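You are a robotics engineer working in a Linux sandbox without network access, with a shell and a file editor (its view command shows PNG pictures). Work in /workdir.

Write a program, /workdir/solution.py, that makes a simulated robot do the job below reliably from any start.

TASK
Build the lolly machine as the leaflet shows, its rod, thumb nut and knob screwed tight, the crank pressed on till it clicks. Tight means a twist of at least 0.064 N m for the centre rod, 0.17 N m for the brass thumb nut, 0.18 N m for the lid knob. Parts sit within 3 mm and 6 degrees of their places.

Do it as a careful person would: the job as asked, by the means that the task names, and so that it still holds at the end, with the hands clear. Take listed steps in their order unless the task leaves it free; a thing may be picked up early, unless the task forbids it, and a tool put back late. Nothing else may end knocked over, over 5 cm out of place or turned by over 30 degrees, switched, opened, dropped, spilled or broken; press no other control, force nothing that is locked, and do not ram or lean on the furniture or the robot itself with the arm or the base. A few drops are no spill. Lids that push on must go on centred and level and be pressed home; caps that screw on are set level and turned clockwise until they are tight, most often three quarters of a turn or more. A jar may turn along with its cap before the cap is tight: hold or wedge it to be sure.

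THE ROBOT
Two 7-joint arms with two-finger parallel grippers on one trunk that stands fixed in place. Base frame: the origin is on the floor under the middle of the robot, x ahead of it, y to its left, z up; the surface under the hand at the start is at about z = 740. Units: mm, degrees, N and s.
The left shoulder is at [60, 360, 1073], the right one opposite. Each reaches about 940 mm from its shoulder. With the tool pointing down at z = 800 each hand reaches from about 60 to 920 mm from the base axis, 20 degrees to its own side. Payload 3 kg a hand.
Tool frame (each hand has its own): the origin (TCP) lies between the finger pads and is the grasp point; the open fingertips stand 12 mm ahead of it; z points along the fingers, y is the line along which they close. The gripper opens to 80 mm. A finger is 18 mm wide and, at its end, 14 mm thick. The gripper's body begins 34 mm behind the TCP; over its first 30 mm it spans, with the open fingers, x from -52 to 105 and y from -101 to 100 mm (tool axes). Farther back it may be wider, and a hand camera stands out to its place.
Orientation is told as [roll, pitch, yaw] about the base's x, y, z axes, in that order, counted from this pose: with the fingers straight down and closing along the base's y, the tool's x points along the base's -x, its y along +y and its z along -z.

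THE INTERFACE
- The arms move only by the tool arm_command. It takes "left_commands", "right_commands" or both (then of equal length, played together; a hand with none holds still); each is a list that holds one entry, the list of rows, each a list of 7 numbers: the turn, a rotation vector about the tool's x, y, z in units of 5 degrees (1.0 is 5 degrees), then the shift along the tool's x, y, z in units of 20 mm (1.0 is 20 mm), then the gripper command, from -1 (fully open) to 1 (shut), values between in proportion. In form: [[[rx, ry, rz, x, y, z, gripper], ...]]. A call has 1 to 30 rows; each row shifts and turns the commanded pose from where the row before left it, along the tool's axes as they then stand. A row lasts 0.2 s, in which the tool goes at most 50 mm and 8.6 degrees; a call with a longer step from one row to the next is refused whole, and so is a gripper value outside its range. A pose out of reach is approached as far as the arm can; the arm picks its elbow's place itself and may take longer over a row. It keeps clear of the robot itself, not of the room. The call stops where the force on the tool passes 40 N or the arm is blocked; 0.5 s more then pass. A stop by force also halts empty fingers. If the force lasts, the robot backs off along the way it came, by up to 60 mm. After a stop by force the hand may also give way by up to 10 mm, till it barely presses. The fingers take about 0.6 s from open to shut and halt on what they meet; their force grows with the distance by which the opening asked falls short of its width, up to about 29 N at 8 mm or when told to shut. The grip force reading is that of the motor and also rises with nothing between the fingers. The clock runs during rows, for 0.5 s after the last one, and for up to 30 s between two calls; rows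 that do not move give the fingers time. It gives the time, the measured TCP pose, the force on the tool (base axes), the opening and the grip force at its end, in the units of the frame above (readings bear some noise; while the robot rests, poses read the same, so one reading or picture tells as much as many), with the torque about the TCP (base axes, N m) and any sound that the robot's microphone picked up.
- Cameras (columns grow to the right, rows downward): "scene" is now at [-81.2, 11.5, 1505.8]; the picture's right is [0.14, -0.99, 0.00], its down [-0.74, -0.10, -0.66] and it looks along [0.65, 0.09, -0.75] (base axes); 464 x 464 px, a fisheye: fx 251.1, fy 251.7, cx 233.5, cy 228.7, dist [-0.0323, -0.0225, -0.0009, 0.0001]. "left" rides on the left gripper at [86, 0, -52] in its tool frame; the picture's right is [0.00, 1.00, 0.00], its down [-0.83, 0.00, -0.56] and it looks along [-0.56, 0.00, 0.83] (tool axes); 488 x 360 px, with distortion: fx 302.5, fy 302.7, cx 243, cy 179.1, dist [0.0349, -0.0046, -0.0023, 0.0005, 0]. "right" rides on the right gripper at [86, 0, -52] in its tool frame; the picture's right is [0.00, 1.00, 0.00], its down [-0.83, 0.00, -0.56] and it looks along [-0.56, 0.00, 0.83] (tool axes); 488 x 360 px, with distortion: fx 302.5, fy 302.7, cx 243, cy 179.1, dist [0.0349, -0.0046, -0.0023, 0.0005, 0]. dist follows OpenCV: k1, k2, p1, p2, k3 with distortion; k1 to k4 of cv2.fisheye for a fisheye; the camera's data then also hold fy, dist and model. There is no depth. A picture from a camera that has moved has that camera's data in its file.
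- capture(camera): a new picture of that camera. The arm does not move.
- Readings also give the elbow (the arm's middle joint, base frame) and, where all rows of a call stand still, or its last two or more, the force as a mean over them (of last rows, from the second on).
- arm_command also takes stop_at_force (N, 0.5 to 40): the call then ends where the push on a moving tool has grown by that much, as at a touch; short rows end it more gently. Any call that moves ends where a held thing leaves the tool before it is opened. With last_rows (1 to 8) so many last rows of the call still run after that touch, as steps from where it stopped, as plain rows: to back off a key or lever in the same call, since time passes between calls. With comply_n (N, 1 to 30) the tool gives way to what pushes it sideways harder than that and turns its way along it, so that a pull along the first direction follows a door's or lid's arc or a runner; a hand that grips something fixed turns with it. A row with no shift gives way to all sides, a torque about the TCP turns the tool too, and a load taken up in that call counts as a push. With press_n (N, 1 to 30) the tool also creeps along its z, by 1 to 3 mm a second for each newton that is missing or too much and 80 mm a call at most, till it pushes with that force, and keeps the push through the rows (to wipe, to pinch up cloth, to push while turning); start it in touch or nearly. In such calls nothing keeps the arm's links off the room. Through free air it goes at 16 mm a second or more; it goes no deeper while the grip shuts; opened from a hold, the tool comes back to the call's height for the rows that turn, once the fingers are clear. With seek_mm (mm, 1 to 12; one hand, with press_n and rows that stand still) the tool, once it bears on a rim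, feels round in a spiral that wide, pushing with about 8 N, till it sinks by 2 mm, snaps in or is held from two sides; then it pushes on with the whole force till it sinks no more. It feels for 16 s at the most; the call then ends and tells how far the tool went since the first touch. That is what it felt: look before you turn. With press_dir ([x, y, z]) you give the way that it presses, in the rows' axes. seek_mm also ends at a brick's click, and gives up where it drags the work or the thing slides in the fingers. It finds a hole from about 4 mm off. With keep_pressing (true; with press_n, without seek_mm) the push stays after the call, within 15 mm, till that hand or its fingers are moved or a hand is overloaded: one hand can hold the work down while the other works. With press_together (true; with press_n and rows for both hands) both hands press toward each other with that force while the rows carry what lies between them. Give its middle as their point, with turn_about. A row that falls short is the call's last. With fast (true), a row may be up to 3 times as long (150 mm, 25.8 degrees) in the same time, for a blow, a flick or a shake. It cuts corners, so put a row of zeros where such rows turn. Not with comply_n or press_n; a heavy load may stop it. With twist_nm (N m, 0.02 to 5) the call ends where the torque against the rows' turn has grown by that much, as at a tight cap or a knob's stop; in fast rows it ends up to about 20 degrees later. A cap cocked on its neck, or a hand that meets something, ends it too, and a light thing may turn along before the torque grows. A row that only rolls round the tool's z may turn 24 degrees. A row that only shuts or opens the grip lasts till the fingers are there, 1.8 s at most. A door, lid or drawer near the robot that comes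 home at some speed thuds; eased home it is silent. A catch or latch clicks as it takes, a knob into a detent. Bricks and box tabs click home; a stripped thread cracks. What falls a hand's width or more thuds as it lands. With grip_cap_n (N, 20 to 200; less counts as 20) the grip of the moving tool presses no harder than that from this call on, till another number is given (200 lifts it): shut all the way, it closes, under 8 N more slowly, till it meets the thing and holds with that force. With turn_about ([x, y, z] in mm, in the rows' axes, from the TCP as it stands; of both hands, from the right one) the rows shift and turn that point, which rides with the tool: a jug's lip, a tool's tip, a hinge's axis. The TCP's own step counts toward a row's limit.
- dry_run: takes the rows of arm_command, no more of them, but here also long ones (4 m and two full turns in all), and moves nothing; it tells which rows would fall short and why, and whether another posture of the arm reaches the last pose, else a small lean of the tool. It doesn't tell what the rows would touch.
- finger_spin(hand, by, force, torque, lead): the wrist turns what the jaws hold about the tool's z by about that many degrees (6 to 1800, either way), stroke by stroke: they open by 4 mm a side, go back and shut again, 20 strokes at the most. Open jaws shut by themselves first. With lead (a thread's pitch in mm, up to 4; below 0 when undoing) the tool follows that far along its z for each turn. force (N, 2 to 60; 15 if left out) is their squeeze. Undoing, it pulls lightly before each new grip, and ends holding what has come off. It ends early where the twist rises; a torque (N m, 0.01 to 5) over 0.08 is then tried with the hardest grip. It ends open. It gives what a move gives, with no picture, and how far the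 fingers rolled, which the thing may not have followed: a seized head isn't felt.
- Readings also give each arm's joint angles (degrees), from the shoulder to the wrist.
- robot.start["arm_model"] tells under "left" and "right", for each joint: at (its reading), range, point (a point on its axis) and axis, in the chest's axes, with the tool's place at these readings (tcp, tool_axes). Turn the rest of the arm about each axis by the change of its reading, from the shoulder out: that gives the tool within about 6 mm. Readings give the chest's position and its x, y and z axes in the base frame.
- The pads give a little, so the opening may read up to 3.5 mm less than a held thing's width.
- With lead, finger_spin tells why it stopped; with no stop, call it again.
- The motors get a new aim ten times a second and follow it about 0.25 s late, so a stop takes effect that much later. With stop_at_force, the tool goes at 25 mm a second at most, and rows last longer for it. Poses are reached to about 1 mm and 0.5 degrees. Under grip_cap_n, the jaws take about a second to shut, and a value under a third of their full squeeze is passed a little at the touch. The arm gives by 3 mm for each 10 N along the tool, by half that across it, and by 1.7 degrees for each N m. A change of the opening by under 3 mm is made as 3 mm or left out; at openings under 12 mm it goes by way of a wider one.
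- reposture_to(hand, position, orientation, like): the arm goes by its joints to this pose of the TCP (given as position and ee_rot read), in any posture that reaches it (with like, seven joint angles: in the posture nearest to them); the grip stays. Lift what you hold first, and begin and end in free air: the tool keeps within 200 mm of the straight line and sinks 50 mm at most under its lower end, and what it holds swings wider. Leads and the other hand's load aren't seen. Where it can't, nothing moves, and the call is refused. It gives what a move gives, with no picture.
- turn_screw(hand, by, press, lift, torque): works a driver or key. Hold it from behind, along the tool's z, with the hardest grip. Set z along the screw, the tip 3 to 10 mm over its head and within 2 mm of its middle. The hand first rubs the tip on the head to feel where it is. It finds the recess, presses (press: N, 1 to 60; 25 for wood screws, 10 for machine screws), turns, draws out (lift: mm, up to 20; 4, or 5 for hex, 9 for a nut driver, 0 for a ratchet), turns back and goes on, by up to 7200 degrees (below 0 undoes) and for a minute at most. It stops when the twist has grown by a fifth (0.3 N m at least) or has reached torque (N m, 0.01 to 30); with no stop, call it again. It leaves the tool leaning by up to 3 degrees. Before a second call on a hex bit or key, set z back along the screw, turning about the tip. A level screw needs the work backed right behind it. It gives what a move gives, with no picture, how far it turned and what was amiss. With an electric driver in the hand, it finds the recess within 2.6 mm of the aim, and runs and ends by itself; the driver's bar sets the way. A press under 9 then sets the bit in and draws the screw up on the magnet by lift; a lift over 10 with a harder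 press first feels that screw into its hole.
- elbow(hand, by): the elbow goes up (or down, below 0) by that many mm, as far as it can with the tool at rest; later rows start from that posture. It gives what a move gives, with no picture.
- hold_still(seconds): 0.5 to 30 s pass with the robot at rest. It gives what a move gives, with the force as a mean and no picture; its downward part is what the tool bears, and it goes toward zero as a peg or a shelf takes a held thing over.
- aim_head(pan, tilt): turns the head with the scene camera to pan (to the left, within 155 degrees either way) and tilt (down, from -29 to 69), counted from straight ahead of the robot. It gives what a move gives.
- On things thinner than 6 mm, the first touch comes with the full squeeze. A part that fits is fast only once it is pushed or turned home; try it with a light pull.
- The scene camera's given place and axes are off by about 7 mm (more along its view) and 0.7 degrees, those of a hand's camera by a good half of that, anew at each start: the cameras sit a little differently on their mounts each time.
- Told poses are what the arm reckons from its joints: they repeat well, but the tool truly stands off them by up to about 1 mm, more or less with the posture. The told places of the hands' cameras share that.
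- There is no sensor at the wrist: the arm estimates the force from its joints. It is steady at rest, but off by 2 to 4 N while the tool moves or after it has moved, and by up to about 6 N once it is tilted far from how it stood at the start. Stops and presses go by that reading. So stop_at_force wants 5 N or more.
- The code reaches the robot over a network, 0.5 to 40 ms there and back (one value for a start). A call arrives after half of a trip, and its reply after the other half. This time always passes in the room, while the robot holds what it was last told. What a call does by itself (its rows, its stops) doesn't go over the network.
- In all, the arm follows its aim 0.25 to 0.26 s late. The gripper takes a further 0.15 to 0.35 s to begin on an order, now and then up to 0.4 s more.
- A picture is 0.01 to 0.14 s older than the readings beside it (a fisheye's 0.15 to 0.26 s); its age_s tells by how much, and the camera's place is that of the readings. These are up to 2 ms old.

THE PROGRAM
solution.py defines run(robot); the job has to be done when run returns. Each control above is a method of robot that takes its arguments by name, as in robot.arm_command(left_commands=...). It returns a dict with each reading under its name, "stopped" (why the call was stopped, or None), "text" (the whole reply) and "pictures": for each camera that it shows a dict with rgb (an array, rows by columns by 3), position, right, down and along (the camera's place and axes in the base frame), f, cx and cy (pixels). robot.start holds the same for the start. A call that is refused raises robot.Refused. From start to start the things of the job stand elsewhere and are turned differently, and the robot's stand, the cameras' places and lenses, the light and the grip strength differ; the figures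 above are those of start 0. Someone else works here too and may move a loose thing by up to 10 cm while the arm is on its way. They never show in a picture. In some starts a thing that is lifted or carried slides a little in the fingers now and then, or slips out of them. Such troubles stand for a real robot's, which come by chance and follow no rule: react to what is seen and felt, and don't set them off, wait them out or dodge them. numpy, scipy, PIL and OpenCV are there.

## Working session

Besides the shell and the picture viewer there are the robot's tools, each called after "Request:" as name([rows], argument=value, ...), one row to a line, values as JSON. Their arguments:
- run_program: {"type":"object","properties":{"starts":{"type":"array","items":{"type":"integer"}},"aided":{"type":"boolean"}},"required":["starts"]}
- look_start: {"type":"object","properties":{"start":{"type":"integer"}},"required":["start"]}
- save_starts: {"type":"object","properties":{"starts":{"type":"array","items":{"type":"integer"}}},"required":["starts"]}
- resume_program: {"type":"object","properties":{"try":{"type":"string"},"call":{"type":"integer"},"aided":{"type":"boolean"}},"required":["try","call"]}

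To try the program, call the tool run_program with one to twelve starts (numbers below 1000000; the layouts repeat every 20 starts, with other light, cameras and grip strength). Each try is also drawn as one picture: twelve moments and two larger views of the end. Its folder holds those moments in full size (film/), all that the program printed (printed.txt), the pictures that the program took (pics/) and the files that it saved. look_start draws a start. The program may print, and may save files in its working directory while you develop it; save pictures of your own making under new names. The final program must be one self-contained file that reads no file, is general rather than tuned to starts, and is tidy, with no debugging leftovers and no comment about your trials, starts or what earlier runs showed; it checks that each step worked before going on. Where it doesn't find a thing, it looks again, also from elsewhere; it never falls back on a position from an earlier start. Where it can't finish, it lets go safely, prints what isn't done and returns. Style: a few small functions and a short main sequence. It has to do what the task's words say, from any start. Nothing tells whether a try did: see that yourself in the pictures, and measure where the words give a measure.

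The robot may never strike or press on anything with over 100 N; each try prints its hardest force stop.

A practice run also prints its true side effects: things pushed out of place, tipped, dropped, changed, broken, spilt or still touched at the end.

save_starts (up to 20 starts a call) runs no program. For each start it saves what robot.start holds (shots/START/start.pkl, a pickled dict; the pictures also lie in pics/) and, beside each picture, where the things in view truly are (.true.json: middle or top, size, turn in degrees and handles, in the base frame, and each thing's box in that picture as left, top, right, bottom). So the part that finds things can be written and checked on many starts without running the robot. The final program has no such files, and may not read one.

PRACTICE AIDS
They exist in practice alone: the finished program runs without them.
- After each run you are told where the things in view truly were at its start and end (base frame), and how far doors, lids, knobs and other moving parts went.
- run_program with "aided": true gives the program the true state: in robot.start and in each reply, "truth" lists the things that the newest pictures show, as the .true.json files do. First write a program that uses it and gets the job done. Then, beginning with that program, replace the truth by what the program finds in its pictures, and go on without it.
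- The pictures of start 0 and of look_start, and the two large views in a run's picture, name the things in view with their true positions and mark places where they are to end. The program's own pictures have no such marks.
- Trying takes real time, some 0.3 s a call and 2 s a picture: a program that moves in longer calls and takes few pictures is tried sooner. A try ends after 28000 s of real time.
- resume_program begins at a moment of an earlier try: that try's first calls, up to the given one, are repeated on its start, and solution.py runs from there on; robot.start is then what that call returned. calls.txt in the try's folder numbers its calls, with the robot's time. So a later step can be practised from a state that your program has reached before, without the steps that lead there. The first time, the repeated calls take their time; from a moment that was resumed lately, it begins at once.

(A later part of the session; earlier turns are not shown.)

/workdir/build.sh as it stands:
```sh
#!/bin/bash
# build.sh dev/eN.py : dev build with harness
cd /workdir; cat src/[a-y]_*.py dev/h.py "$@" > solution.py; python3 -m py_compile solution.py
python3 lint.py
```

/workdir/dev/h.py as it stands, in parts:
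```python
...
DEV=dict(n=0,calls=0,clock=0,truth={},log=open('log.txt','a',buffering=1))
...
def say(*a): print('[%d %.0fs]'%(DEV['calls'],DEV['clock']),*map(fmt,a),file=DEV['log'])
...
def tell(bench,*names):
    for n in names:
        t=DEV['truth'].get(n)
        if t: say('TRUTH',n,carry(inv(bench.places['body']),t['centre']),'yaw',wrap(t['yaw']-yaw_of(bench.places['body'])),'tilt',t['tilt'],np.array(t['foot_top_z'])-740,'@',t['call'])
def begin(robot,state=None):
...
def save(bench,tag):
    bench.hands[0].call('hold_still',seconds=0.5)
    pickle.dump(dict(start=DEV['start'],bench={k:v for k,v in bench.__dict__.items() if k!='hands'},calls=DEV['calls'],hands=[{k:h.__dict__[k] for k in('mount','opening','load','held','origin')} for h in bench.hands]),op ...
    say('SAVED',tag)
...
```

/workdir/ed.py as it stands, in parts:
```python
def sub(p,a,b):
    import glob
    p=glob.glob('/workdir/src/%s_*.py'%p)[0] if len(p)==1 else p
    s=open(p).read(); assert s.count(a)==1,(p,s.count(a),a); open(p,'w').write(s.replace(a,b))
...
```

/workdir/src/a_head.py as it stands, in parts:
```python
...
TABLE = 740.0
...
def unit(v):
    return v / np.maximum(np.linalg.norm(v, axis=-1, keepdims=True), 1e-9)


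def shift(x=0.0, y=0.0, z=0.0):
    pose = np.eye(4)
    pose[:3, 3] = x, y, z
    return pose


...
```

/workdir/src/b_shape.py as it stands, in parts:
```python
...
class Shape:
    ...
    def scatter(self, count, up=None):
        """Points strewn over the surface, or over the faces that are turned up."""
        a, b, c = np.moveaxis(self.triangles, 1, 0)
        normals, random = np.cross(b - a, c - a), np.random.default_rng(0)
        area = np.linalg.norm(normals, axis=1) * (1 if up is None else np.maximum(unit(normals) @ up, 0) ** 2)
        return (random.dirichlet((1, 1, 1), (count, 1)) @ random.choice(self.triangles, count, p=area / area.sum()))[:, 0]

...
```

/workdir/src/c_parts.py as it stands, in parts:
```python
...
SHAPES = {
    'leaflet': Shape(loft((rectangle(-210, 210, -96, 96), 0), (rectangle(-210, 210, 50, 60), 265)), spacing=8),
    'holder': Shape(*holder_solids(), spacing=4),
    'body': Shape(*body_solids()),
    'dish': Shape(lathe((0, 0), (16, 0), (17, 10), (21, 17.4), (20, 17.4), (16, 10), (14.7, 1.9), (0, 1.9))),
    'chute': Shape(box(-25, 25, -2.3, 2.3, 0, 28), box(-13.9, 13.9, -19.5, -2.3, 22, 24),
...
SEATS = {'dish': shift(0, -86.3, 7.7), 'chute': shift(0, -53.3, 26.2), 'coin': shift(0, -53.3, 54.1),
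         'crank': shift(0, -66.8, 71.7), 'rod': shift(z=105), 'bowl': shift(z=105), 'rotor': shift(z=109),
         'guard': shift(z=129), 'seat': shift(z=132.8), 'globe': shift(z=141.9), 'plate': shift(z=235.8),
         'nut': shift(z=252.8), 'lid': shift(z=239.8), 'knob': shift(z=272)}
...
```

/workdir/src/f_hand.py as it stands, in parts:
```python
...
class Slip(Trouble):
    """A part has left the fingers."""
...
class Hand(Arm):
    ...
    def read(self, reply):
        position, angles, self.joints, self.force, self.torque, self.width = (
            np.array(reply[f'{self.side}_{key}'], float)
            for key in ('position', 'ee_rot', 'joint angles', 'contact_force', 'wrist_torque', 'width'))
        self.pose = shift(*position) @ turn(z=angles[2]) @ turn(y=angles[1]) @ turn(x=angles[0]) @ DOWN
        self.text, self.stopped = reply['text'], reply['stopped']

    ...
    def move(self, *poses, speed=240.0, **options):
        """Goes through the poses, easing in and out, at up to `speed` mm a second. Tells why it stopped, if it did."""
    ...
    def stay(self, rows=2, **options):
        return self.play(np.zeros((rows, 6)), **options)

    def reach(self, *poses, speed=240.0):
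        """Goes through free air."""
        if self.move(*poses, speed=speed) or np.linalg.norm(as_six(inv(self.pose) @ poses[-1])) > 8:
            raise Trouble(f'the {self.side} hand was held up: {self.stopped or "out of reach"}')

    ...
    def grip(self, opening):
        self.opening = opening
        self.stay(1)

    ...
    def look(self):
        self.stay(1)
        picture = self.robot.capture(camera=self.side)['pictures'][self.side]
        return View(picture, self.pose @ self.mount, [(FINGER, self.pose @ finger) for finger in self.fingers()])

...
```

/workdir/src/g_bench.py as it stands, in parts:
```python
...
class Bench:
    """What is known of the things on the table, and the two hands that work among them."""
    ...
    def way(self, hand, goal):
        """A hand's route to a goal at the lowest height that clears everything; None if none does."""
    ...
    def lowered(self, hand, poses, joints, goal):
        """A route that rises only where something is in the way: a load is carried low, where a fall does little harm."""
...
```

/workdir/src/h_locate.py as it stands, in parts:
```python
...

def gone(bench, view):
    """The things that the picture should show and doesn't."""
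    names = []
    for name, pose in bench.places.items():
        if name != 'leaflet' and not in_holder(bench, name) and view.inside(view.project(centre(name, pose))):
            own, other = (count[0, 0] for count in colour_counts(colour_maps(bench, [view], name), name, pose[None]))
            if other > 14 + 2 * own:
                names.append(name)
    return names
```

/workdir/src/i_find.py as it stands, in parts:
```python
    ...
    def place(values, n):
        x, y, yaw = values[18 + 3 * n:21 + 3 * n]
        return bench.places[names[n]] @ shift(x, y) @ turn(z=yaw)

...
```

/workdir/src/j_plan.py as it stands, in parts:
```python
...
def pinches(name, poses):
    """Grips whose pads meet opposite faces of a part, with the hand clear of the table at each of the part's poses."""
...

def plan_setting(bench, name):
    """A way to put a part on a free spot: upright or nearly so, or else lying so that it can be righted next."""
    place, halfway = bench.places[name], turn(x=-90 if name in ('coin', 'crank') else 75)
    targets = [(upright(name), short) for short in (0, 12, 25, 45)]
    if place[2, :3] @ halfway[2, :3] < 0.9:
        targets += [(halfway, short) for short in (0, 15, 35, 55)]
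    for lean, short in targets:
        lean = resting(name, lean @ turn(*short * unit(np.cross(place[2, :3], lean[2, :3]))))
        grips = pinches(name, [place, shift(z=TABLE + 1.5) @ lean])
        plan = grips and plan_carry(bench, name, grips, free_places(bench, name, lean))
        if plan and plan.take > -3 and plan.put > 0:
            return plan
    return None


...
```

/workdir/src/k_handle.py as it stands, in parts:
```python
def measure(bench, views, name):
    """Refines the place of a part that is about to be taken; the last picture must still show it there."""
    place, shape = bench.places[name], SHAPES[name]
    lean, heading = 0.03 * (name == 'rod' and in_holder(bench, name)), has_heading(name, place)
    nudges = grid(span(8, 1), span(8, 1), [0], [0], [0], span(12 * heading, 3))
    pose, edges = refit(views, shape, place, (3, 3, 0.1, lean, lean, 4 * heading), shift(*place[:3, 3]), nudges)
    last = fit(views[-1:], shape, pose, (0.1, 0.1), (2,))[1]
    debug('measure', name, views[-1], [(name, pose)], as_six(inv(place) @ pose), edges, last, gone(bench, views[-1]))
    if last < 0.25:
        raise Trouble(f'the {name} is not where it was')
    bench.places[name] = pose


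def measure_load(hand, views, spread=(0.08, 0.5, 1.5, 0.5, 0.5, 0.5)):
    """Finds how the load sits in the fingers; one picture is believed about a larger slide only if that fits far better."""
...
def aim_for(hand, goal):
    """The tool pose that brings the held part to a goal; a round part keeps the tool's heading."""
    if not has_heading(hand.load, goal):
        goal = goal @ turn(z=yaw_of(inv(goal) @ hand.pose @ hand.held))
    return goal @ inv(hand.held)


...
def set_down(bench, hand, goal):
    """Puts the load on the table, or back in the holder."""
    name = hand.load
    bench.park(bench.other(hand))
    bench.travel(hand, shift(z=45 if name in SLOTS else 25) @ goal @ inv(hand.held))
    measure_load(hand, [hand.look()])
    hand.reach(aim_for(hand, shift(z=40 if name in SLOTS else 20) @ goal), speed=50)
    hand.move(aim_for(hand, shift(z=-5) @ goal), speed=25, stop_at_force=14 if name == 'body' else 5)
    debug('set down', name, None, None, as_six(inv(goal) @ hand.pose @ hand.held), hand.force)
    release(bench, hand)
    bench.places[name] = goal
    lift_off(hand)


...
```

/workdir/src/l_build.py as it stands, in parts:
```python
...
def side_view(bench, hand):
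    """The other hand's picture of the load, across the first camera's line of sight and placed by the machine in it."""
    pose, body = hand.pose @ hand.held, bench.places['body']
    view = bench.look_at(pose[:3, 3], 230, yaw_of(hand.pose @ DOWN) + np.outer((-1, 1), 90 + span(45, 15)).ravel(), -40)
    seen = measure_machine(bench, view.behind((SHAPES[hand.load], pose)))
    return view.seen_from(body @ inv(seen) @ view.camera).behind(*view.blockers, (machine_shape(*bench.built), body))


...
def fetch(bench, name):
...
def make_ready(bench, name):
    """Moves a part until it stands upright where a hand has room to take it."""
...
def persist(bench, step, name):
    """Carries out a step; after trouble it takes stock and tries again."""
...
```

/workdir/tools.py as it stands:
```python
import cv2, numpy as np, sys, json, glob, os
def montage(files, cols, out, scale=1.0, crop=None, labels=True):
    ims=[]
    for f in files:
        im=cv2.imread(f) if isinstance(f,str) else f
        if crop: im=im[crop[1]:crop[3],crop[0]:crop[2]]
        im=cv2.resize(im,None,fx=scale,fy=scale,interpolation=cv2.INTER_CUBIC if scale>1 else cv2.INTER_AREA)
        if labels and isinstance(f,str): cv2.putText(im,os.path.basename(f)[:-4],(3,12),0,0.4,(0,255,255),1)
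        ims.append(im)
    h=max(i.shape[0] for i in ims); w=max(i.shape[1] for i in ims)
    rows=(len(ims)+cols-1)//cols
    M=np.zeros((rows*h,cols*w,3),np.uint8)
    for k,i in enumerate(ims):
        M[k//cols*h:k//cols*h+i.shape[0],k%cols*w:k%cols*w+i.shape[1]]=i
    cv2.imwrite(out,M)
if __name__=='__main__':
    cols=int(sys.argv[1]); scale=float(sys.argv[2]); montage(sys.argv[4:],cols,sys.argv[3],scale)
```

```bash
cd /workdir && cat src/l_build.py src/z_main.py; cat tmp/t7.py
```

```text
# How far from its seat each part is lined up; and, if the hand can't follow it all the way, from where it is let slide.
STARTS = dict(dish=20, chute=66, coin=38, crank=14, rod=20, bowl=195, rotor=191, guard=171, seat=170, globe=160, plate=65,
              nut=47, lid=61, knob=27)
SLIDES = {'chute': 42, 'coin': 13, 'rotor': 62, 'guard': 48}
Thread = collections.namedtuple('Thread', 'pitch turns torque')
THREADS = {'rod': Thread(1.0, 6, 0.11), 'nut': Thread(1.25, 6, 0.25), 'knob': Thread(1.25, 3, 0.26)}


def measure_machine(bench, view):
    """The machine's place as a picture has it, if that should show enough of it."""
    body, shape = bench.places['body'], machine_shape(*bench.built)
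    if view.edge_match(shape, body, body[None]).size < 60:
        return body
    pose, edges = refit([view], shape, body, (3, 3, 0, 0, 0, 2), body, grid(span(12, 1.5), span(12, 1.5), [0], [0], [0], span(12, 3)))
    debug('machine', '', view, [(n, pose @ inv(body) @ p) for n, p in bench.machine().items()], as_six(inv(body) @ pose)[[0, 1, 5]], edges)
    if edges < 0.24:
        raise Trouble('the machine is not where it was')
    return pose


def way_in(bench, name):
    """The frame at a part's seat whose z points back along the way that the part goes in."""
    return bench.places['body'] @ SEATS[name] @ turn(x=90 * (name == 'crank'))


def offset(bench, name, pose):
    """How far a part is beside its way in, and how far along it from its seat."""
    return (inv(way_in(bench, name)) @ pose)[:3, 3]


def before_seat(bench, name, gap, aside=(0, 0)):
    return shift(*way_in(bench, name)[:3, :3] @ (*aside, gap)) @ bench.places['body'] @ SEATS[name]


def side_view(bench, hand):
    """The other hand's picture of the load, across the first camera's line of sight and placed by the machine in it."""
    pose, body = hand.pose @ hand.held, bench.places['body']
    view = bench.look_at(pose[:3, 3], 230, yaw_of(hand.pose @ DOWN) + np.outer((-1, 1), 90 + span(45, 15)).ravel(), -40)
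    seen = measure_machine(bench, view.behind((SHAPES[hand.load], pose)))
    return view.seen_from(body @ inv(seen) @ view.camera).behind(*view.blockers, (machine_shape(*bench.built), body))


def line_up(bench, hand, gap, from_side=False):
    """Holds the load at a gap from its seat, going by pictures that show both."""
    view = hand.look()
    measure_load(hand, [view])
    bench.places['body'] = measure_machine(bench, view.behind((SHAPES[hand.load], hand.pose @ hand.held)))
    if from_side or hand.load == 'rod':
        measure_load(hand, [view, side_view(bench, hand)])
    hand.settle(aim_for(hand, before_seat(bench, hand.load, gap)))


def fetch(bench, name):
    make_ready(bench, name)
    plan = plan_fitting(bench, name)
    debug('plan', name, None, None, plan.hand.side, plan.take, plan.put, [grip is plan.grip for grip in GRIPS[name]].index(True))
    take(bench, name, plan)
    start = shift(*STARTS[name] * way_in(bench, name)[:3, 2]) @ plan.goal
    bench.travel(plan.hand, shift(z=max(TABLE + 140 - start[2, 3], 15)) @ start @ plan.grip.pose)
    if start[2, 3] < TABLE + 120:
        line_up(bench, plan.hand, STARTS[name])
    return plan.hand


def feed_in(bench, hand):
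    """Brings the load to its seat or its thread; where it catches, it backs off and tries a little to the side."""
    name, caught, misses = hand.load, np.inf, 0
    end = THREADS[name].pitch * THREADS[name].turns if name in THREADS else SLIDES.get(name, 0)
    for peck in range(32):
        gap = offset(bench, name, hand.pose @ hand.held)[2]
        debug('fed', name, None, None, offset(bench, name, hand.pose @ hand.held), hand.force, misses)
        missed = peck and gap < end - 4.5
        if not missed and gap < end + (12 if name in SLIDES else 3):
            return
        misses, caught = (0, np.inf) if missed else (0, gap) if gap < caught - 3 else (misses + 1, min(gap, caught))
        aside = carry(turn(z=137.5 * misses), (0.55 * misses ** 0.5, 0, 0))[:2]
        back = STARTS[name] if missed else min(gap + 4, STARTS[name])
        hand.reach(shift(*(back - gap) * way_in(bench, name)[:3, 2]) @ hand.pose, speed=50)
        if misses % 6 == 0:
            line_up(bench, hand, back, (missed or misses) and name != 'crank')
        hand.settle(aim_for(hand, before_seat(bench, name, back, aside)))
        goal = aim_for(hand, before_seat(bench, name, SLIDES.get(name, end - 6), aside))
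        hand.move(goal, speed=12 if misses or name in THREADS else 25, stop_at_force=5)
    raise Trouble(f'the {name} does not go in')


def slot_in(bench, hand):
    """Enters a plate corner first, along the slot's back wall, and lowers it as far as the fingers can follow."""
    corner = [(-17.5, -2, 4, 11), (-17.5, -2, -4.5, 11), (-17.5, 1, -4.5, 11), (-25.2, 1, -4.5, 11),
              (-25.8, 1, -5, 6), (-25.8, 0.6, -6, 3), (-25, 0, -8, 0)]
    name = hand.load
    for _ in range(3):
        line_up(bench, hand, STARTS[name])
        mouth = bench.places['body'] @ shift(0, -53.4, 82)
        path = [aim_for(hand, mouth @ shift(x, y, z) @ turn(y=-lean) @ shift(x=25)) for x, y, z, lean in corner]
        hand.settle(path[0])
        if not any(hand.move(pose, speed=25, stop_at_force=10) for pose in path[1:]):
            hand.move(aim_for(hand, before_seat(bench, name, SLIDES[name])), speed=25, stop_at_force=8)
        debug('slotted', name, None, None, offset(bench, name, hand.pose @ hand.held), hand.force)
        if not hand.stopped:
            return
        hand.reach(shift(z=12) @ hand.pose, speed=50)
    raise Trouble(f'the {name} does not enter its slot')


def brace(bench, hand):
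    """Backs the body with the other hand's fingertips."""
    other, back = bench.other(hand), bench.places['body'][:3, 1]
    room, pose = plan_brace(bench, hand, aim_for(hand, before_seat(bench, 'crank', 0)))
    debug('brace', '', None, None, room, as_six(inv(bench.places['body']) @ pose @ inv(DOWN)))
    bench.travel(other, shift(*15 * back) @ pose, 0)
    other.move(shift(*-2 * back) @ pose, speed=15, stop_at_force=5)


def push_till_click(hand, way, reach):
    """Pushes in small steps, then eases off; tells whether there was a click."""
    start, clicked = hand.pose, False
    for _ in range(reach):
        hand.play([np.r_[2 * way @ hand.pose[:3, :3], 0, 0, 0]])
        debug('push', '', None, None, (hand.pose - start)[:3, 3] @ way, hand.force @ way, hand.force)
        clicked = 'snap' in hand.text
        if clicked or hand.stopped or hand.force @ way < -33 or (hand.pose - start)[:3, 3] @ way > reach:
            break
    hand.stay(2, press_n=1, press_dir=list(way @ hand.pose[:3, :3]))
    return clicked


def press_on(bench, hand):
    """Pushes the crank on its shaft until it clicks: in the grip, or if it slides there, with the shut fingers."""
    brace(bench, hand)
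    feed_in(bench, hand)
    back, other, holding = bench.places['body'][:3, 1], bench.other(hand), hand.pose
    clicked = 'snap' in hand.text or push_till_click(hand, back, 11)
    release(bench, hand)
    if not clicked:
        hand.reach(shift(*-28 * back - 7 * UP) @ holding, speed=60)
        hand.grip(0)
        clicked = push_till_click(hand, back, 36)
        hand.reach(shift(*-10 * back) @ hand.pose, speed=60)
    if clicked:
        bench.loose.remove('crank')
    lift_off(hand)
    other.reach(shift(*15 * back) @ other.pose, speed=80)
    bench.park(other)


def tighten(bench, hand):
    """Screws the load down until the twist is reached twice running."""
    name, thread, tight = hand.load, THREADS[hand.load], 0
    x, y, lowest = hand.pose[:3, 3] - offset(bench, name, hand.pose @ hand.held) * UP
    bench.places[name], hand.load, opening = hand.pose @ hand.held, None, float(hand.width) + 10
    for _ in range(thread.turns + 3):
        try:
            hand.call('finger_spin', hand=hand.side, by=45 if tight else 720, force=25, torque=thread.torque, lead=thread.pitch)
            tight = (tight + 1) * ('rose to the torque' in hand.text)
            debug('spun', name, None, None, as_six(inv(shift(x, y, lowest)) @ hand.pose @ DOWN), hand.joints[6])
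            if 'nothing' in hand.text:
                raise Trouble(f'the fingers lost the {name}')
        finally:
            hand.grip(opening)
        if tight == 2:
            return bench.loose.remove(name)
        hand.settle(tool(x, y, max(hand.pose[2, 3], lowest), yaw_of(hand.pose @ DOWN)))
    raise Trouble(f'the {name} does not get tight')


def view_machine(bench, name, sides=(-1, 1)):
    """A picture of a part's seat, from in front if it is there, which also brings the machine's place up to date."""
    seat = SEATS.get(name, shift(y=-1))
    yaws = 90 + np.outer(sides, np.arange(10, 50 if seat[1, 3] else 180, 15)).ravel()
    view = bench.look_at(centre(name, bench.places['body'] @ seat), 165 + SHAPES[name].radius, yaw_of(bench.places['body']) + yaws)
    bench.places['body'] = measure_machine(bench, view.behind((SHAPES[name], bench.places['body'] @ seat)) if name in SEATS else view)
    return view


def inspect(bench, name):
    """Looks for a part at its seat or on its way in, from several sides; tells its gap from the seat if it is there."""
    for sides in (-1, 1), [-1], [1]:
        view = view_machine(bench, name, sides)
        view.blockers.append((machine_shape(*bench.built), bench.places['body']))
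        nudges = grid([0], [0], np.arange(0, SLIDES.get(name, 0) + 12, 0.5))
        pose, edges = refit([view], SHAPES[name], before_seat(bench, name, 0), (0.6, 0.6, 0.6, 0.5, 0.5), way_in(bench, name), nudges)
        debug('inspect', name, view, [*bench.machine().items(), (name, pose)], as_six(inv(before_seat(bench, name, 0)) @ pose), edges)
        if edges > 0.43:
            bench.places[name] = pose
            return offset(bench, name, pose)[2]
    return None


def make_ready(bench, name):
    """Moves a part until it stands upright where a hand has room to take it."""
    for _ in range(4):
        standing = in_holder(bench, name) or bench.places[name][2, :3] @ upright(name)[2, :3] > 0.99
        room = plan_fitting(bench, name).take if standing else -99
        plan = room < -3 and not in_holder(bench, name) and plan_setting(bench, name)
        if room < -3: debug('not ready', name, None, None, standing, room, bench.places[name][2, :3], *(plan and (plan.hand.side, plan.take, plan.put, plan.goal[2, :3]) or ()))
        if not plan and room > -12:
            return
        if not plan:
            break
        take(bench, name, plan)
        set_down(bench, plan.hand, plan.goal)
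        if not make_sure(bench, name, centre(name, plan.goal), leans_of(name)):
            raise Trouble(f'the {name} did not stay where it was put')
    raise Stuck(f'the {name} lies so that no hand can take it')


def in_machine(bench, name):
    return np.hypot(*offset(bench, name, bench.places[name])[:2]) < 8 and offset(bench, name, bench.places[name])[2] < STARTS[name]


def accept(bench, name, gap):
    """Counts a part as fitted if it is seen at its seat and, where it has to be, is fastened."""
    if gap is not None and abs(gap) < 2.8 and name not in bench.loose:
        del bench.places[name]
        bench.built.append(name)
    return name in bench.built


def install(bench, name):
    if in_machine(bench, name):
        plan = plan_fitting(bench, name)
        hand = plan.hand
        grasp(bench, name, plan._replace(place=shift(*(bench.places[name] - plan.goal)[:3, 3]) @ plan.goal))
    else:
        hand = fetch(bench, name)
    if name == 'crank':
        press_on(bench, hand)
    else:
        (slot_in if name in ('chute', 'coin') else feed_in)(bench, hand)
        bench.park(bench.other(hand))
        (tighten if name in THREADS else release)(bench, hand)
        lift_off(hand)
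    if not accept(bench, name, inspect(bench, name)):
        raise Trouble(f'the {name} is not fast in its place')


def place_body(bench, name):
    site = choose_site(bench)
    if site is not bench.places[name]:
        plan = plan_carry(bench, name, GRIPS[name], site[None])
        take(bench, name, plan)
        set_down(bench, plan.hand, site)
    view_machine(bench, name)


class Stuck(Exception):
    """There is no way to go on."""


def empty_hands(bench):
    for hand in bench.hands:
        if hand.load:
            set_down(bench, hand, hand.origin)


def take_stock(bench, name):
    """Frees the hands and finds the machine and a part again; tells whether the part has ended up fitted."""
    empty_hands(bench)
    try:
        view_machine(bench, 'body')
    except Trouble:
        search(bench, 'body', bench.places['body'][:3, 3], [upright('body')])
        if name == 'dish':
            place_body(bench, 'body')
    if name == 'body':
        return False
    near = centre(name, bench.places[name])
    gap = inspect(bench, name) if np.hypot(*(near - centre(name, before_seat(bench, name, 0)))[:2]) < 15 else None
    if gap is None and not (name in SLOTS and search_holder(bench, name)):
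        search(bench, name, near, leans_of(name))
    return accept(bench, name, gap)


def persist(bench, step, name):
    """Carries out a step; after trouble it takes stock and tries again."""
    for attempt in range(8):
        try:
            if not (attempt and take_stock(bench, name)):
                step(bench, name)
            return
        except Trouble as trouble:
            debug('TROUBLE', str(trouble), None, None, getattr(trouble, 'pose', np.eye(4))[:3, 3])
            if isinstance(trouble, Slip):
                bench.places[trouble.name] = on_table(*centre(trouble.name, trouble.pose)[:2]) @ upright(trouble.name)
    raise Stuck(f'the {name} could not be fitted')

def clear_away(bench):
    """Puts down whatever is held and takes both hands out of the way."""
    with contextlib.suppress(Trouble):
        empty_hands(bench)
    for hand in bench.hands:
        with contextlib.suppress(Trouble):
            if hand.load:
                hand.move(shift(z=TABLE - hand.pose[2, 3]) @ hand.pose, speed=25, stop_at_force=6)
                release(bench, hand)
            bench.park(hand)


def run(robot):
    bench = Bench(robot)
    try:
        find_things(bench)
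        persist(bench, place_body, 'body')
        for name in SEATS:
            persist(bench, install, name)
        print('The lolly machine is built.')
    except (Trouble, Stuck) as reason:
        print(f'Stopped: {reason}. Not fitted:', ', '.join(name for name in SEATS if name not in bench.built))
    clear_away(bench)
exec(open('off.py').read())
np.set_printoptions(precision=2)
b0=state('038_start113','dish')
for n in os.environ.get('N',' '.join(SEATS)).split():
    for l in leans_of(n)[1:]:
        if l[2,0]<-0.01: continue
        b=copy.copy(b0); b.places=dict(b0.places); b.places[n]=on_table(480,-260,40)@l; t=time.time()
        p=plan_setting(b,n)
        def tl(P): return round(np.degrees(np.arcsin(P[2,0])))
        print(n,l[2,:3],'->',*((p.goal[2,:3],p.grip.pose[:3,3].round(),round(p.grip.width),'tilt',tl(p.place@p.grip.pose),tl(p.goal@p.grip.pose),'room',round(p.take),round(p.put)) if p else [None]),'%.0fs'%(time.time()-t))
```

```bash
cd /workdir && cat off.py ed.py && (time N="chute coin crank" OMP_NUM_THREADS=1 python3 - < tmp/t7.py)
```

```text
import glob,pickle,time,sys,types
exec(''.join(open(f).read() for f in sorted(glob.glob('/workdir/src/[a-y]_*.py'))))
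np.set_printoptions(suppress=True,linewidth=200,precision=1)
from tools import montage
import dimfit as _d
true_pose,survey_data,NAMES=_d.true_pose,_d.survey,_d.NAMES
LAY=pickle.load(open('/workdir/tmp/layouts.pkl','rb'))
def debug(*a): pass
def mkbench(k):
    r=types.SimpleNamespace(start=pickle.load(open('/workdir/shots/%d/start.pkl'%k,'rb')))
    b=Bench(r); b.places={n:true_pose(t) for n,t in LAY[k].items()}; return b
def state(run,tag):
    S=pickle.load(open(glob.glob('/workdir/runs/%s*/%s.pkl'%(run,tag))[0],'rb')); b=Bench(types.SimpleNamespace(start=S['start'])); b.__dict__.update(S['bench'])
    for h,d in zip(b.hands,S['hands']): h.__dict__.update(d); put(h,tool(330, 600 * h.outward, TABLE + 300, 20 * h.outward))
    return b
def put(h,p): h.pose=p; h.joints=h.postures([p])[0][0]
def dv(run,n):
    d=pickle.load(open(glob.glob('/workdir/runs/%s*/dbg/d%03d.pkl'%(run,n))[0],'rb'))
    d['view']=View(d['pic'],d['camera'],[(FINGER,p) for s,p in d['blockers'] if s=='finger']); return d
import re,os
def entries(pat,what):
    for f in sorted(glob.glob('/workdir/runs/%s*/log.txt'%pat)):
        run=f.split('/')[-2]
        for l in open(f):
            m=re.match(r'\[(\d+) \d+s\] (%s) (\w*) d(\d+)'%what,l)
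            if m: yield run,m.group(2),m.group(3),int(m.group(4)),l
def draw(v,name,pose,zoom=4):
    im=cv2.resize(v.rgb[...,::-1],None,fx=zoom,fy=zoom,interpolation=cv2.INTER_CUBIC)
    px=v.edge_points(SHAPES[name],inv(v.camera)@pose)[1]
    for p in px: cv2.circle(im,tuple(((p+.5)*zoom).astype(int)),1,(0,255,0),-1)
    c=((v.project(centre(name,pose)))*zoom).astype(int); r=int(SHAPES[name].radius*302/np.linalg.norm(v.camera[:3,3]-centre(name,pose))*zoom*1.1)
    return cv2.resize(cv2.getRectSubPix(im,(2*r,2*r),tuple(c.astype(float))),(260,260),interpolation=cv2.INTER_AREA)
def sub(p,a,b):
    import glob
    p=glob.glob('/workdir/src/%s_*.py'%p)[0] if len(p)==1 else p
    s=open(p).read(); assert s.count(a)==1,(p,s.count(a),a); open(p,'w').write(s.replace(a,b))
def redef(p,name,new):
    import glob,re
    p=glob.glob('/workdir/src/%s_*.py'%p)[0] if len(p)==1 else p
    s=open(p).read(); m=re.search(r'^( *)(def|class) %s[(:].*?\n(?=\n+( {0,4})\S|\n*\Z)'%name,s,re.S|re.M); assert m,name
    ind=len(m.group(1)); lines=s[m.start():].split('\n'); k=1
    while k<len(lines) and (not lines[k].strip() or len(lines[k])-len(lines[k].lstrip())>ind): k+=1
    while not lines[k-1].strip(): k-=1
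    open(p,'w').write(s[:m.start()]+new.strip('\n')+'\n'+'\n'.join(lines[k:]))
chute [ 0. -1.  0.] -> [0.   0.07 1.  ] [  0. -19.  25.] 28 tilt 55 -39 room 24 34 0s
chute [ 0.    0.23 -0.97] -> [0.   0.97 0.26] [ 0.  2. 10.] 50 tilt -35 57 room 6 30 1s
chute [0. 1. 0.] -> [0.   0.28 0.96] [ 0.  1. 16.] 50 tilt -25 49 room 33 37 1s
chute [0. 0. 1.] -> [0.   0.28 0.96] [  0. -16.  19.] 28 tilt -10 6 room 41 52 2s
chute [0.84 0.54 0.  ] -> [0.6  0.55 0.58] [17.  3. 14.] 28 tilt -5 -12 room 37 54 1s
chute [ 1. -0. -0.] -> [0.   0.28 0.96] [14. -9. 27.] 22 tilt -35 52 room 9 53 0s
coin [ 0. -1.  0.] -> [ 0.   -0.09  1.  ] [ -0. -20.  22.] 28 tilt 50 -35 room 24 33 0s
coin [ 0.   0.8 -0.6] -> [0.   0.53 0.85] [ 0.  7. 30.] 50 tilt -30 65 room 13 31 0s
coin [ 0.24  0.87 -0.42] -> [0.05 0.52 0.85] [ 0.  6. 14.] 50 tilt -29 54 room 30 32 0s
coin [ 0.59  0.8  -0.09] -> [0.42 0.77 0.47] [17.  3. 23.] 46 tilt 10 15 room 33 48 2s
coin [0.55 0.81 0.2 ] -> [0.44 0.76 0.47] [14.  4. 23.] 46 tilt 15 10 room 44 60 2s
coin [0. 1. 0.] -> [0.   0.34 0.94] [-0.  6. 40.] 50 tilt 5 75 room 35 47 1s
coin [0.37 0.81 0.44] -> [0.   0.34 0.94] [ 0.  5. 39.] 50 tilt 14 56 room 42 55 1s
coin [0.1  0.8  0.59] -> [0.   0.34 0.94] [ 0.  1. 40.] 50 tilt 10 44 room 41 59 2s
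coin [0.14 0.59 0.79] -> [0.   0.34 0.94] [ 0.  1. 39.] 50 tilt 10 27 room 43 58 2s
coin [0. 0. 1.] -> [0.   0.34 0.94] [-15.   0.  47.] 5 tilt -5 -5 room 40 62 3s
coin [ 0. -0. -1.] -> [ 0. -1.  0.] [ -0. -21.  17.] 28 tilt 55 -35 room 23 35 1s
coin [ 1. -0. -0.] -> [0.   0.34 0.94] [20.  0. 44.] 5 tilt -25 58 room 19 54 1s
crank [0.17 0.02 0.98] -> [0.   0.24 0.97] [  4. -11.  14.] 22 tilt 5 15 room 27 41 0s
crank [0. 1. 0.] -> [0.   0.24 0.97] [0. 4. 7.] 16 tilt -25 51 room 34 42 0s
crank [ 0. -1.  0.] -> [0.   0.03 1.  ] [  0. -21.  13.] 39 tilt -35 57 room 21 52 0s
crank [ 0.51 -0.6   0.61] -> None 0s
crank [ 0.6  -0.73  0.34] -> [ 0. -1.  0.] [ 15. -22.   0.] 9 tilt -14 24 room 30 44 1s
crank [ 0.68 -0.74  0.  ] -> [ 0. -1.  0.] [-10. -25.  -0.] 9 tilt 15 58 room 33 48 2s
crank [1. 0. 0.] -> [0.21 0.24 0.95] [  9. -11.  10.] 22 tilt -35 41 room 20 43 1s
real	0m25.200s
user	0m24.762s
sys	0m0.180s
```

```bash
cd /workdir && cat > tmp/e.py <<'EOF'
from ed import *
sub('j','''def plan_setting(bench, name):''','''def comes_to_rest(name, up):
    """The side of a part that ends up on top when it is let go with the given side up."""
    around = SHAPES[name].hull - SHAPES[name].scatter(3000).mean(0)
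    for steps in np.random.default_rng(0).normal(0, 0.015, (80, 80, 3)):
        ups = np.r_[[up], unit(up + steps)]
        up = ups[(ups @ around.T).min(1).argmax()]
    return up


def plan_setting(bench, name):''')
sub('j','''        grips = pinches(name, [place, shift(z=TABLE + 1.5) @ lean])
''','''        if short and comes_to_rest(name, lean[2, :3]) @ place[2, :3] > 0.85:
            continue
        grips = pinches(name, [place, shift(z=TABLE + 1.5) @ lean])
''')
EOF
python3 - < tmp/e.py; (time OMP_NUM_THREADS=1 python3 - < tmp/t7.py)
```

```text
dish [ 0.  0. -1.] -> [ 0.    0.94 -0.34] [-0.  3. -6.] 33 tilt -20 50 room 43 56 1s
dish [0.   0.96 0.28] -> [0. 0. 1.] [-0.  5. 17.] 41 tilt -25 49 room 34 39 1s
chute [ 0. -1.  0.] -> [0.   0.07 1.  ] [  0. -19.  25.] 28 tilt 55 -39 room 24 34 0s
chute [ 0.    0.23 -0.97] -> [0.   0.97 0.26] [ 0.  2. 10.] 50 tilt -35 57 room 6 30 1s
chute [0. 1. 0.] -> [0.   0.28 0.96] [ 0.  1. 16.] 50 tilt -25 49 room 33 37 1s
chute [0. 0. 1.] -> [0.   0.28 0.96] [  0. -16.  19.] 28 tilt -10 6 room 41 52 2s
chute [0.84 0.54 0.  ] -> [0.6  0.55 0.58] [17.  3. 14.] 28 tilt -5 -12 room 37 54 1s
chute [ 1. -0. -0.] -> [0.   0.28 0.96] [14. -9. 27.] 22 tilt -35 52 room 9 53 0s
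coin [ 0. -1.  0.] -> [ 0.   -0.09  1.  ] [ -0. -20.  22.] 28 tilt 50 -35 room 24 33 0s
coin [ 0.   0.8 -0.6] -> [0.   0.53 0.85] [ 0.  7. 30.] 50 tilt -30 65 room 13 31 0s
coin [ 0.24  0.87 -0.42] -> [ 0.41 -0.57 -0.71] [ 0.  2. -0.] 50 tilt 57 -38 room 20 24 0s
coin [ 0.59  0.8  -0.09] -> [ 0.81 -0.57 -0.12] [15. -2. 23.] 46 tilt -20 68 room 25 53 1s
coin [0.55 0.81 0.2 ] -> [ 0.77 -0.57  0.28] [21.  0. 23.] 46 tilt -20 66 room 33 51 1s
coin [0. 1. 0.] -> [0.   0.34 0.94] [-0.  6. 40.] 50 tilt 5 75 room 35 47 1s
coin [0.37 0.81 0.44] -> [0.   0.34 0.94] [ 0.  5. 39.] 50 tilt 14 56 room 42 55 1s
coin [0.1  0.8  0.59] -> [0.   0.34 0.94] [ 0.  1. 40.] 50 tilt 10 44 room 41 59 2s
coin [0.14 0.59 0.79] -> [0.   0.34 0.94] [ 0.  1. 39.] 50 tilt 10 27 room 43 58 2s
coin [0. 0. 1.] -> [0.   0.34 0.94] [-15.   0.  47.] 5 tilt -5 -5 room 40 62 3s
coin [ 0. -0. -1.] -> [ 0. -1.  0.] [ -0. -21.  17.] 28 tilt 55 -35 room 23 35 1s
coin [ 1. -0. -0.] -> [0.   0.34 0.94] [20.  0. 44.] 5 tilt -25 58 room 19 54 1s
crank [0.17 0.02 0.98] -> [0.   0.24 0.97] [  4. -11.  14.] 22 tilt 5 15 room 27 41 0s
crank [0. 1. 0.] -> [0.   0.24 0.97] [0. 4. 7.] 16 tilt -25 51 room 34 42 0s
crank [ 0. -1.  0.] -> [0.   0.03 1.  ] [  0. -21.  13.] 39 tilt -35 57 room 21 52 0s
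crank [ 0.51 -0.6   0.61] -> None 0s
crank [ 0.6  -0.73  0.34] -> [ 0. -1.  0.] [ 15. -22.   0.] 9 tilt -14 24 room 30 44 1s
crank [ 0.68 -0.74  0.  ] -> [ 0. -1.  0.] [-10. -25.  -0.] 9 tilt 15 58 room 33 48 2s
crank [1. 0. 0.] -> [0.21 0.24 0.95] [  9. -11.  10.] 22 tilt -35 41 room 20 43 1s
rod [0. 1. 0.] -> [0. 0. 1.] [-0.  9. 68.] 12 tilt -5 85 room 35 52 0s
rod [ 0.  0. -1.] -> [0.   0.97 0.26] [-0.  4. 61.] 12 tilt 65 -40 room 57 32 0s
bowl [ 0.  0. -1.] -> [0.   0.97 0.26] [-0.  4.  8.] 65 tilt -35 70 room 29 49 0s
bowl [0. 1. 0.] -> [0. 0. 1.] [-0. -2. 30.] 65 tilt -30 60 room 24 39 1s
rotor [ 0.  0. -1.] -> [0.   0.97 0.26] [0. 9. 2.] 55 tilt -35 70 room 28 46 0s
rotor [ 0.    0.52 -0.85] -> [0.   0.71 0.71] [ 0. 13.  2.] 55 tilt -40 64 room 5 25 0s
rotor [0. 1. 0.] -> [0. 0. 1.] [ 0.  2. 15.] 55 tilt -40 50 room 6 39 0s
guard [ 0.  0. -1.] -> [0.   0.97 0.26] [-0. 10. -1.] 55 tilt -35 70 room 28 48 0s
guard [ 0.    0.65 -0.76] -> [0.   0.71 0.71] [-0.  2.  4.] 55 tilt -35 59 room 12 23 1s
guard [0. 1. 0.] -> [0. 0. 1.] [-0. -0. 20.] 22 tilt -35 55 room 12 40 0s
seat [ 0.  0. -1.] -> [0. 1. 0.] [-0.  5. -1.] 68 tilt -20 70 room 43 53 0s
seat [0. 1. 0.] -> [0. 0. 1.] [-0.  3. 16.] 68 tilt -40 50 room 12 49 0s
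globe [0.   1.   0.08] -> [0. 0. 1.] [ -0.  -1. 103.] 60 tilt 25 -61 room 41 61 0s
globe [0.   0.93 0.38] -> [0. 0. 1.] [ -0.  -1. 103.] 60 tilt 10 -58 room 33 61 0s
plate [ 0.  0. -1.] -> [0. 1. 0.] [ 0.  2. -1.] 60 tilt -25 65 room 39 51 1s
plate [0. 1. 0.] -> [0. 0. 1.] [ 0. -0. 15.] 60 tilt -40 50 room 6 54 0s
nut [0. 1. 0.] -> [0. 0. 1.] [ 0.  6. 18.] 23 tilt -35 55 room 4 38 0s
lid [ 0.  0. -1.] -> [0.   0.97 0.26] [0. 3. 2.] 68 tilt -35 70 room 29 49 1s
lid [ 0.    0.99 -0.14] -> [0.   0.21 0.98] [0. 3. 8.] 68 tilt -35 51 room 30 32 1s
knob [ 0.  0. -1.] -> [0. 1. 0.] [0. 4. 3.] 28 tilt -35 55 room 28 50 0s
knob [0. 1. 0.] -> [0. 0. 1.] [ 0.  6. 18.] 28 tilt -35 55 room 8 37 0s
knob [0.   0.81 0.58] -> [0. 0. 1.] [ 0.  0. 17.] 28 tilt 0 54 room 32 51 1s
knob [ 0.    0.71 -0.71] -> [0.   0.71 0.71] [ 0.  5. 11.] 28 tilt -35 55 room 9 38 0s
real	0m35.345s
user	0m34.746s
sys	0m0.262s
```

```bash
cd /workdir && cat > tmp/e.py <<'EOF'
from ed import *
sub('k','''    measure_load(hand, [hand.look()])
    hand.reach(aim_for(hand, shift(z=40''','''    view = hand.look()
    measure_load(hand, [view])
    if name == 'rod':
        with contextlib.suppress(Trouble):
            measure_load(hand, [view, side_view(bench, hand)])
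    hand.reach(aim_for(hand, shift(z=40''')
sub('k',', gone(bench, views[-1]))',')')
s=open('/workdir/src/h_locate.py').read(); i=s.index('def gone('); open('/workdir/src/h_locate.py','w').write(s[:i])
EOF
python3 - < tmp/e.py; tail -5 src/h_locate.py
cat > dev/m2.py <<'EOF'

DROPS={}; RNG=np.random.default_rng(int(os.getcwd().split('start')[-1]))
_travel=Bench.travel
def travel(self,hand,goal,opening=None):
    name=hand.load
    if name and DROPS.get(name) and np.linalg.norm((goal-self.places['body'])[:2,3])<130:
        DROPS[name]-=1
        path=[hand.pose]+self.lowered(hand,*self.way(hand,goal),goal)
        k=int(RNG.uniform(0,.75)*len(path))
        if k: hand.reach(*path[1:k+1],speed=180)
        pose=hand.pose@hand.held; hand.load=None
        if hand.width>66: hand.grip(80)
        else:
            hand.opening=float(hand.width)+12
            hand.move(*path[k+1:k+3],speed=180); hand.stay(1)
        say('DROP',name,pose[:3,3]-(0,0,740))
        raise Slip(name,hand.pose@hand.held)
    return _travel(self,hand,goal,opening)
Bench.travel=travel
def dry(bench,name):
    if DROPS.get(name): fetch(bench,name)
    make_ready(bench,name)
def run(robot):
    bench=begin(robot,STATE); k=int(os.getcwd().split('start')[-1])
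    if not STATE: persist(bench,place_body,'body')
    for name in (['dish','chute','coin','crank','rod'] if k%2 else ['bowl','rotor','guard','seat','globe','plate','nut','lid','knob']):
        DROPS[name]=1+k%2; DEV['troubles']=0
        try:
            persist(bench,install if k%2 and (name not in('coin','crank') or list(SEATS)[list(SEATS).index(name)-1] in bench.built) else dry,name); say('RESULT ok',name)
        except Exception as t:
            import traceback
            say('RESULT FAILED',name,t if isinstance(t,(Trouble,Stuck)) else traceback.format_exc()); save(bench,'trouble_'+name)
            bench.hands[0].robot.capture(camera='scene')
            for h in bench.hands:
                if h.load: h.load=None; h.grip(80)
        tell(bench,name)
    robot.aim_head(pan=120,tilt=-20)
STATE=None
EOF
./build.sh dev/m2.py
```

```text
                pose, edges = fit(views, SHAPES[name], pose, spread, (7, 5, 3, 2, 2), shift(*centre(name, pose)))
                found.append((pose, edges - doubt))
    return max(found[::1 if name in SEATS else 2], key=lambda entry: entry[1])
```

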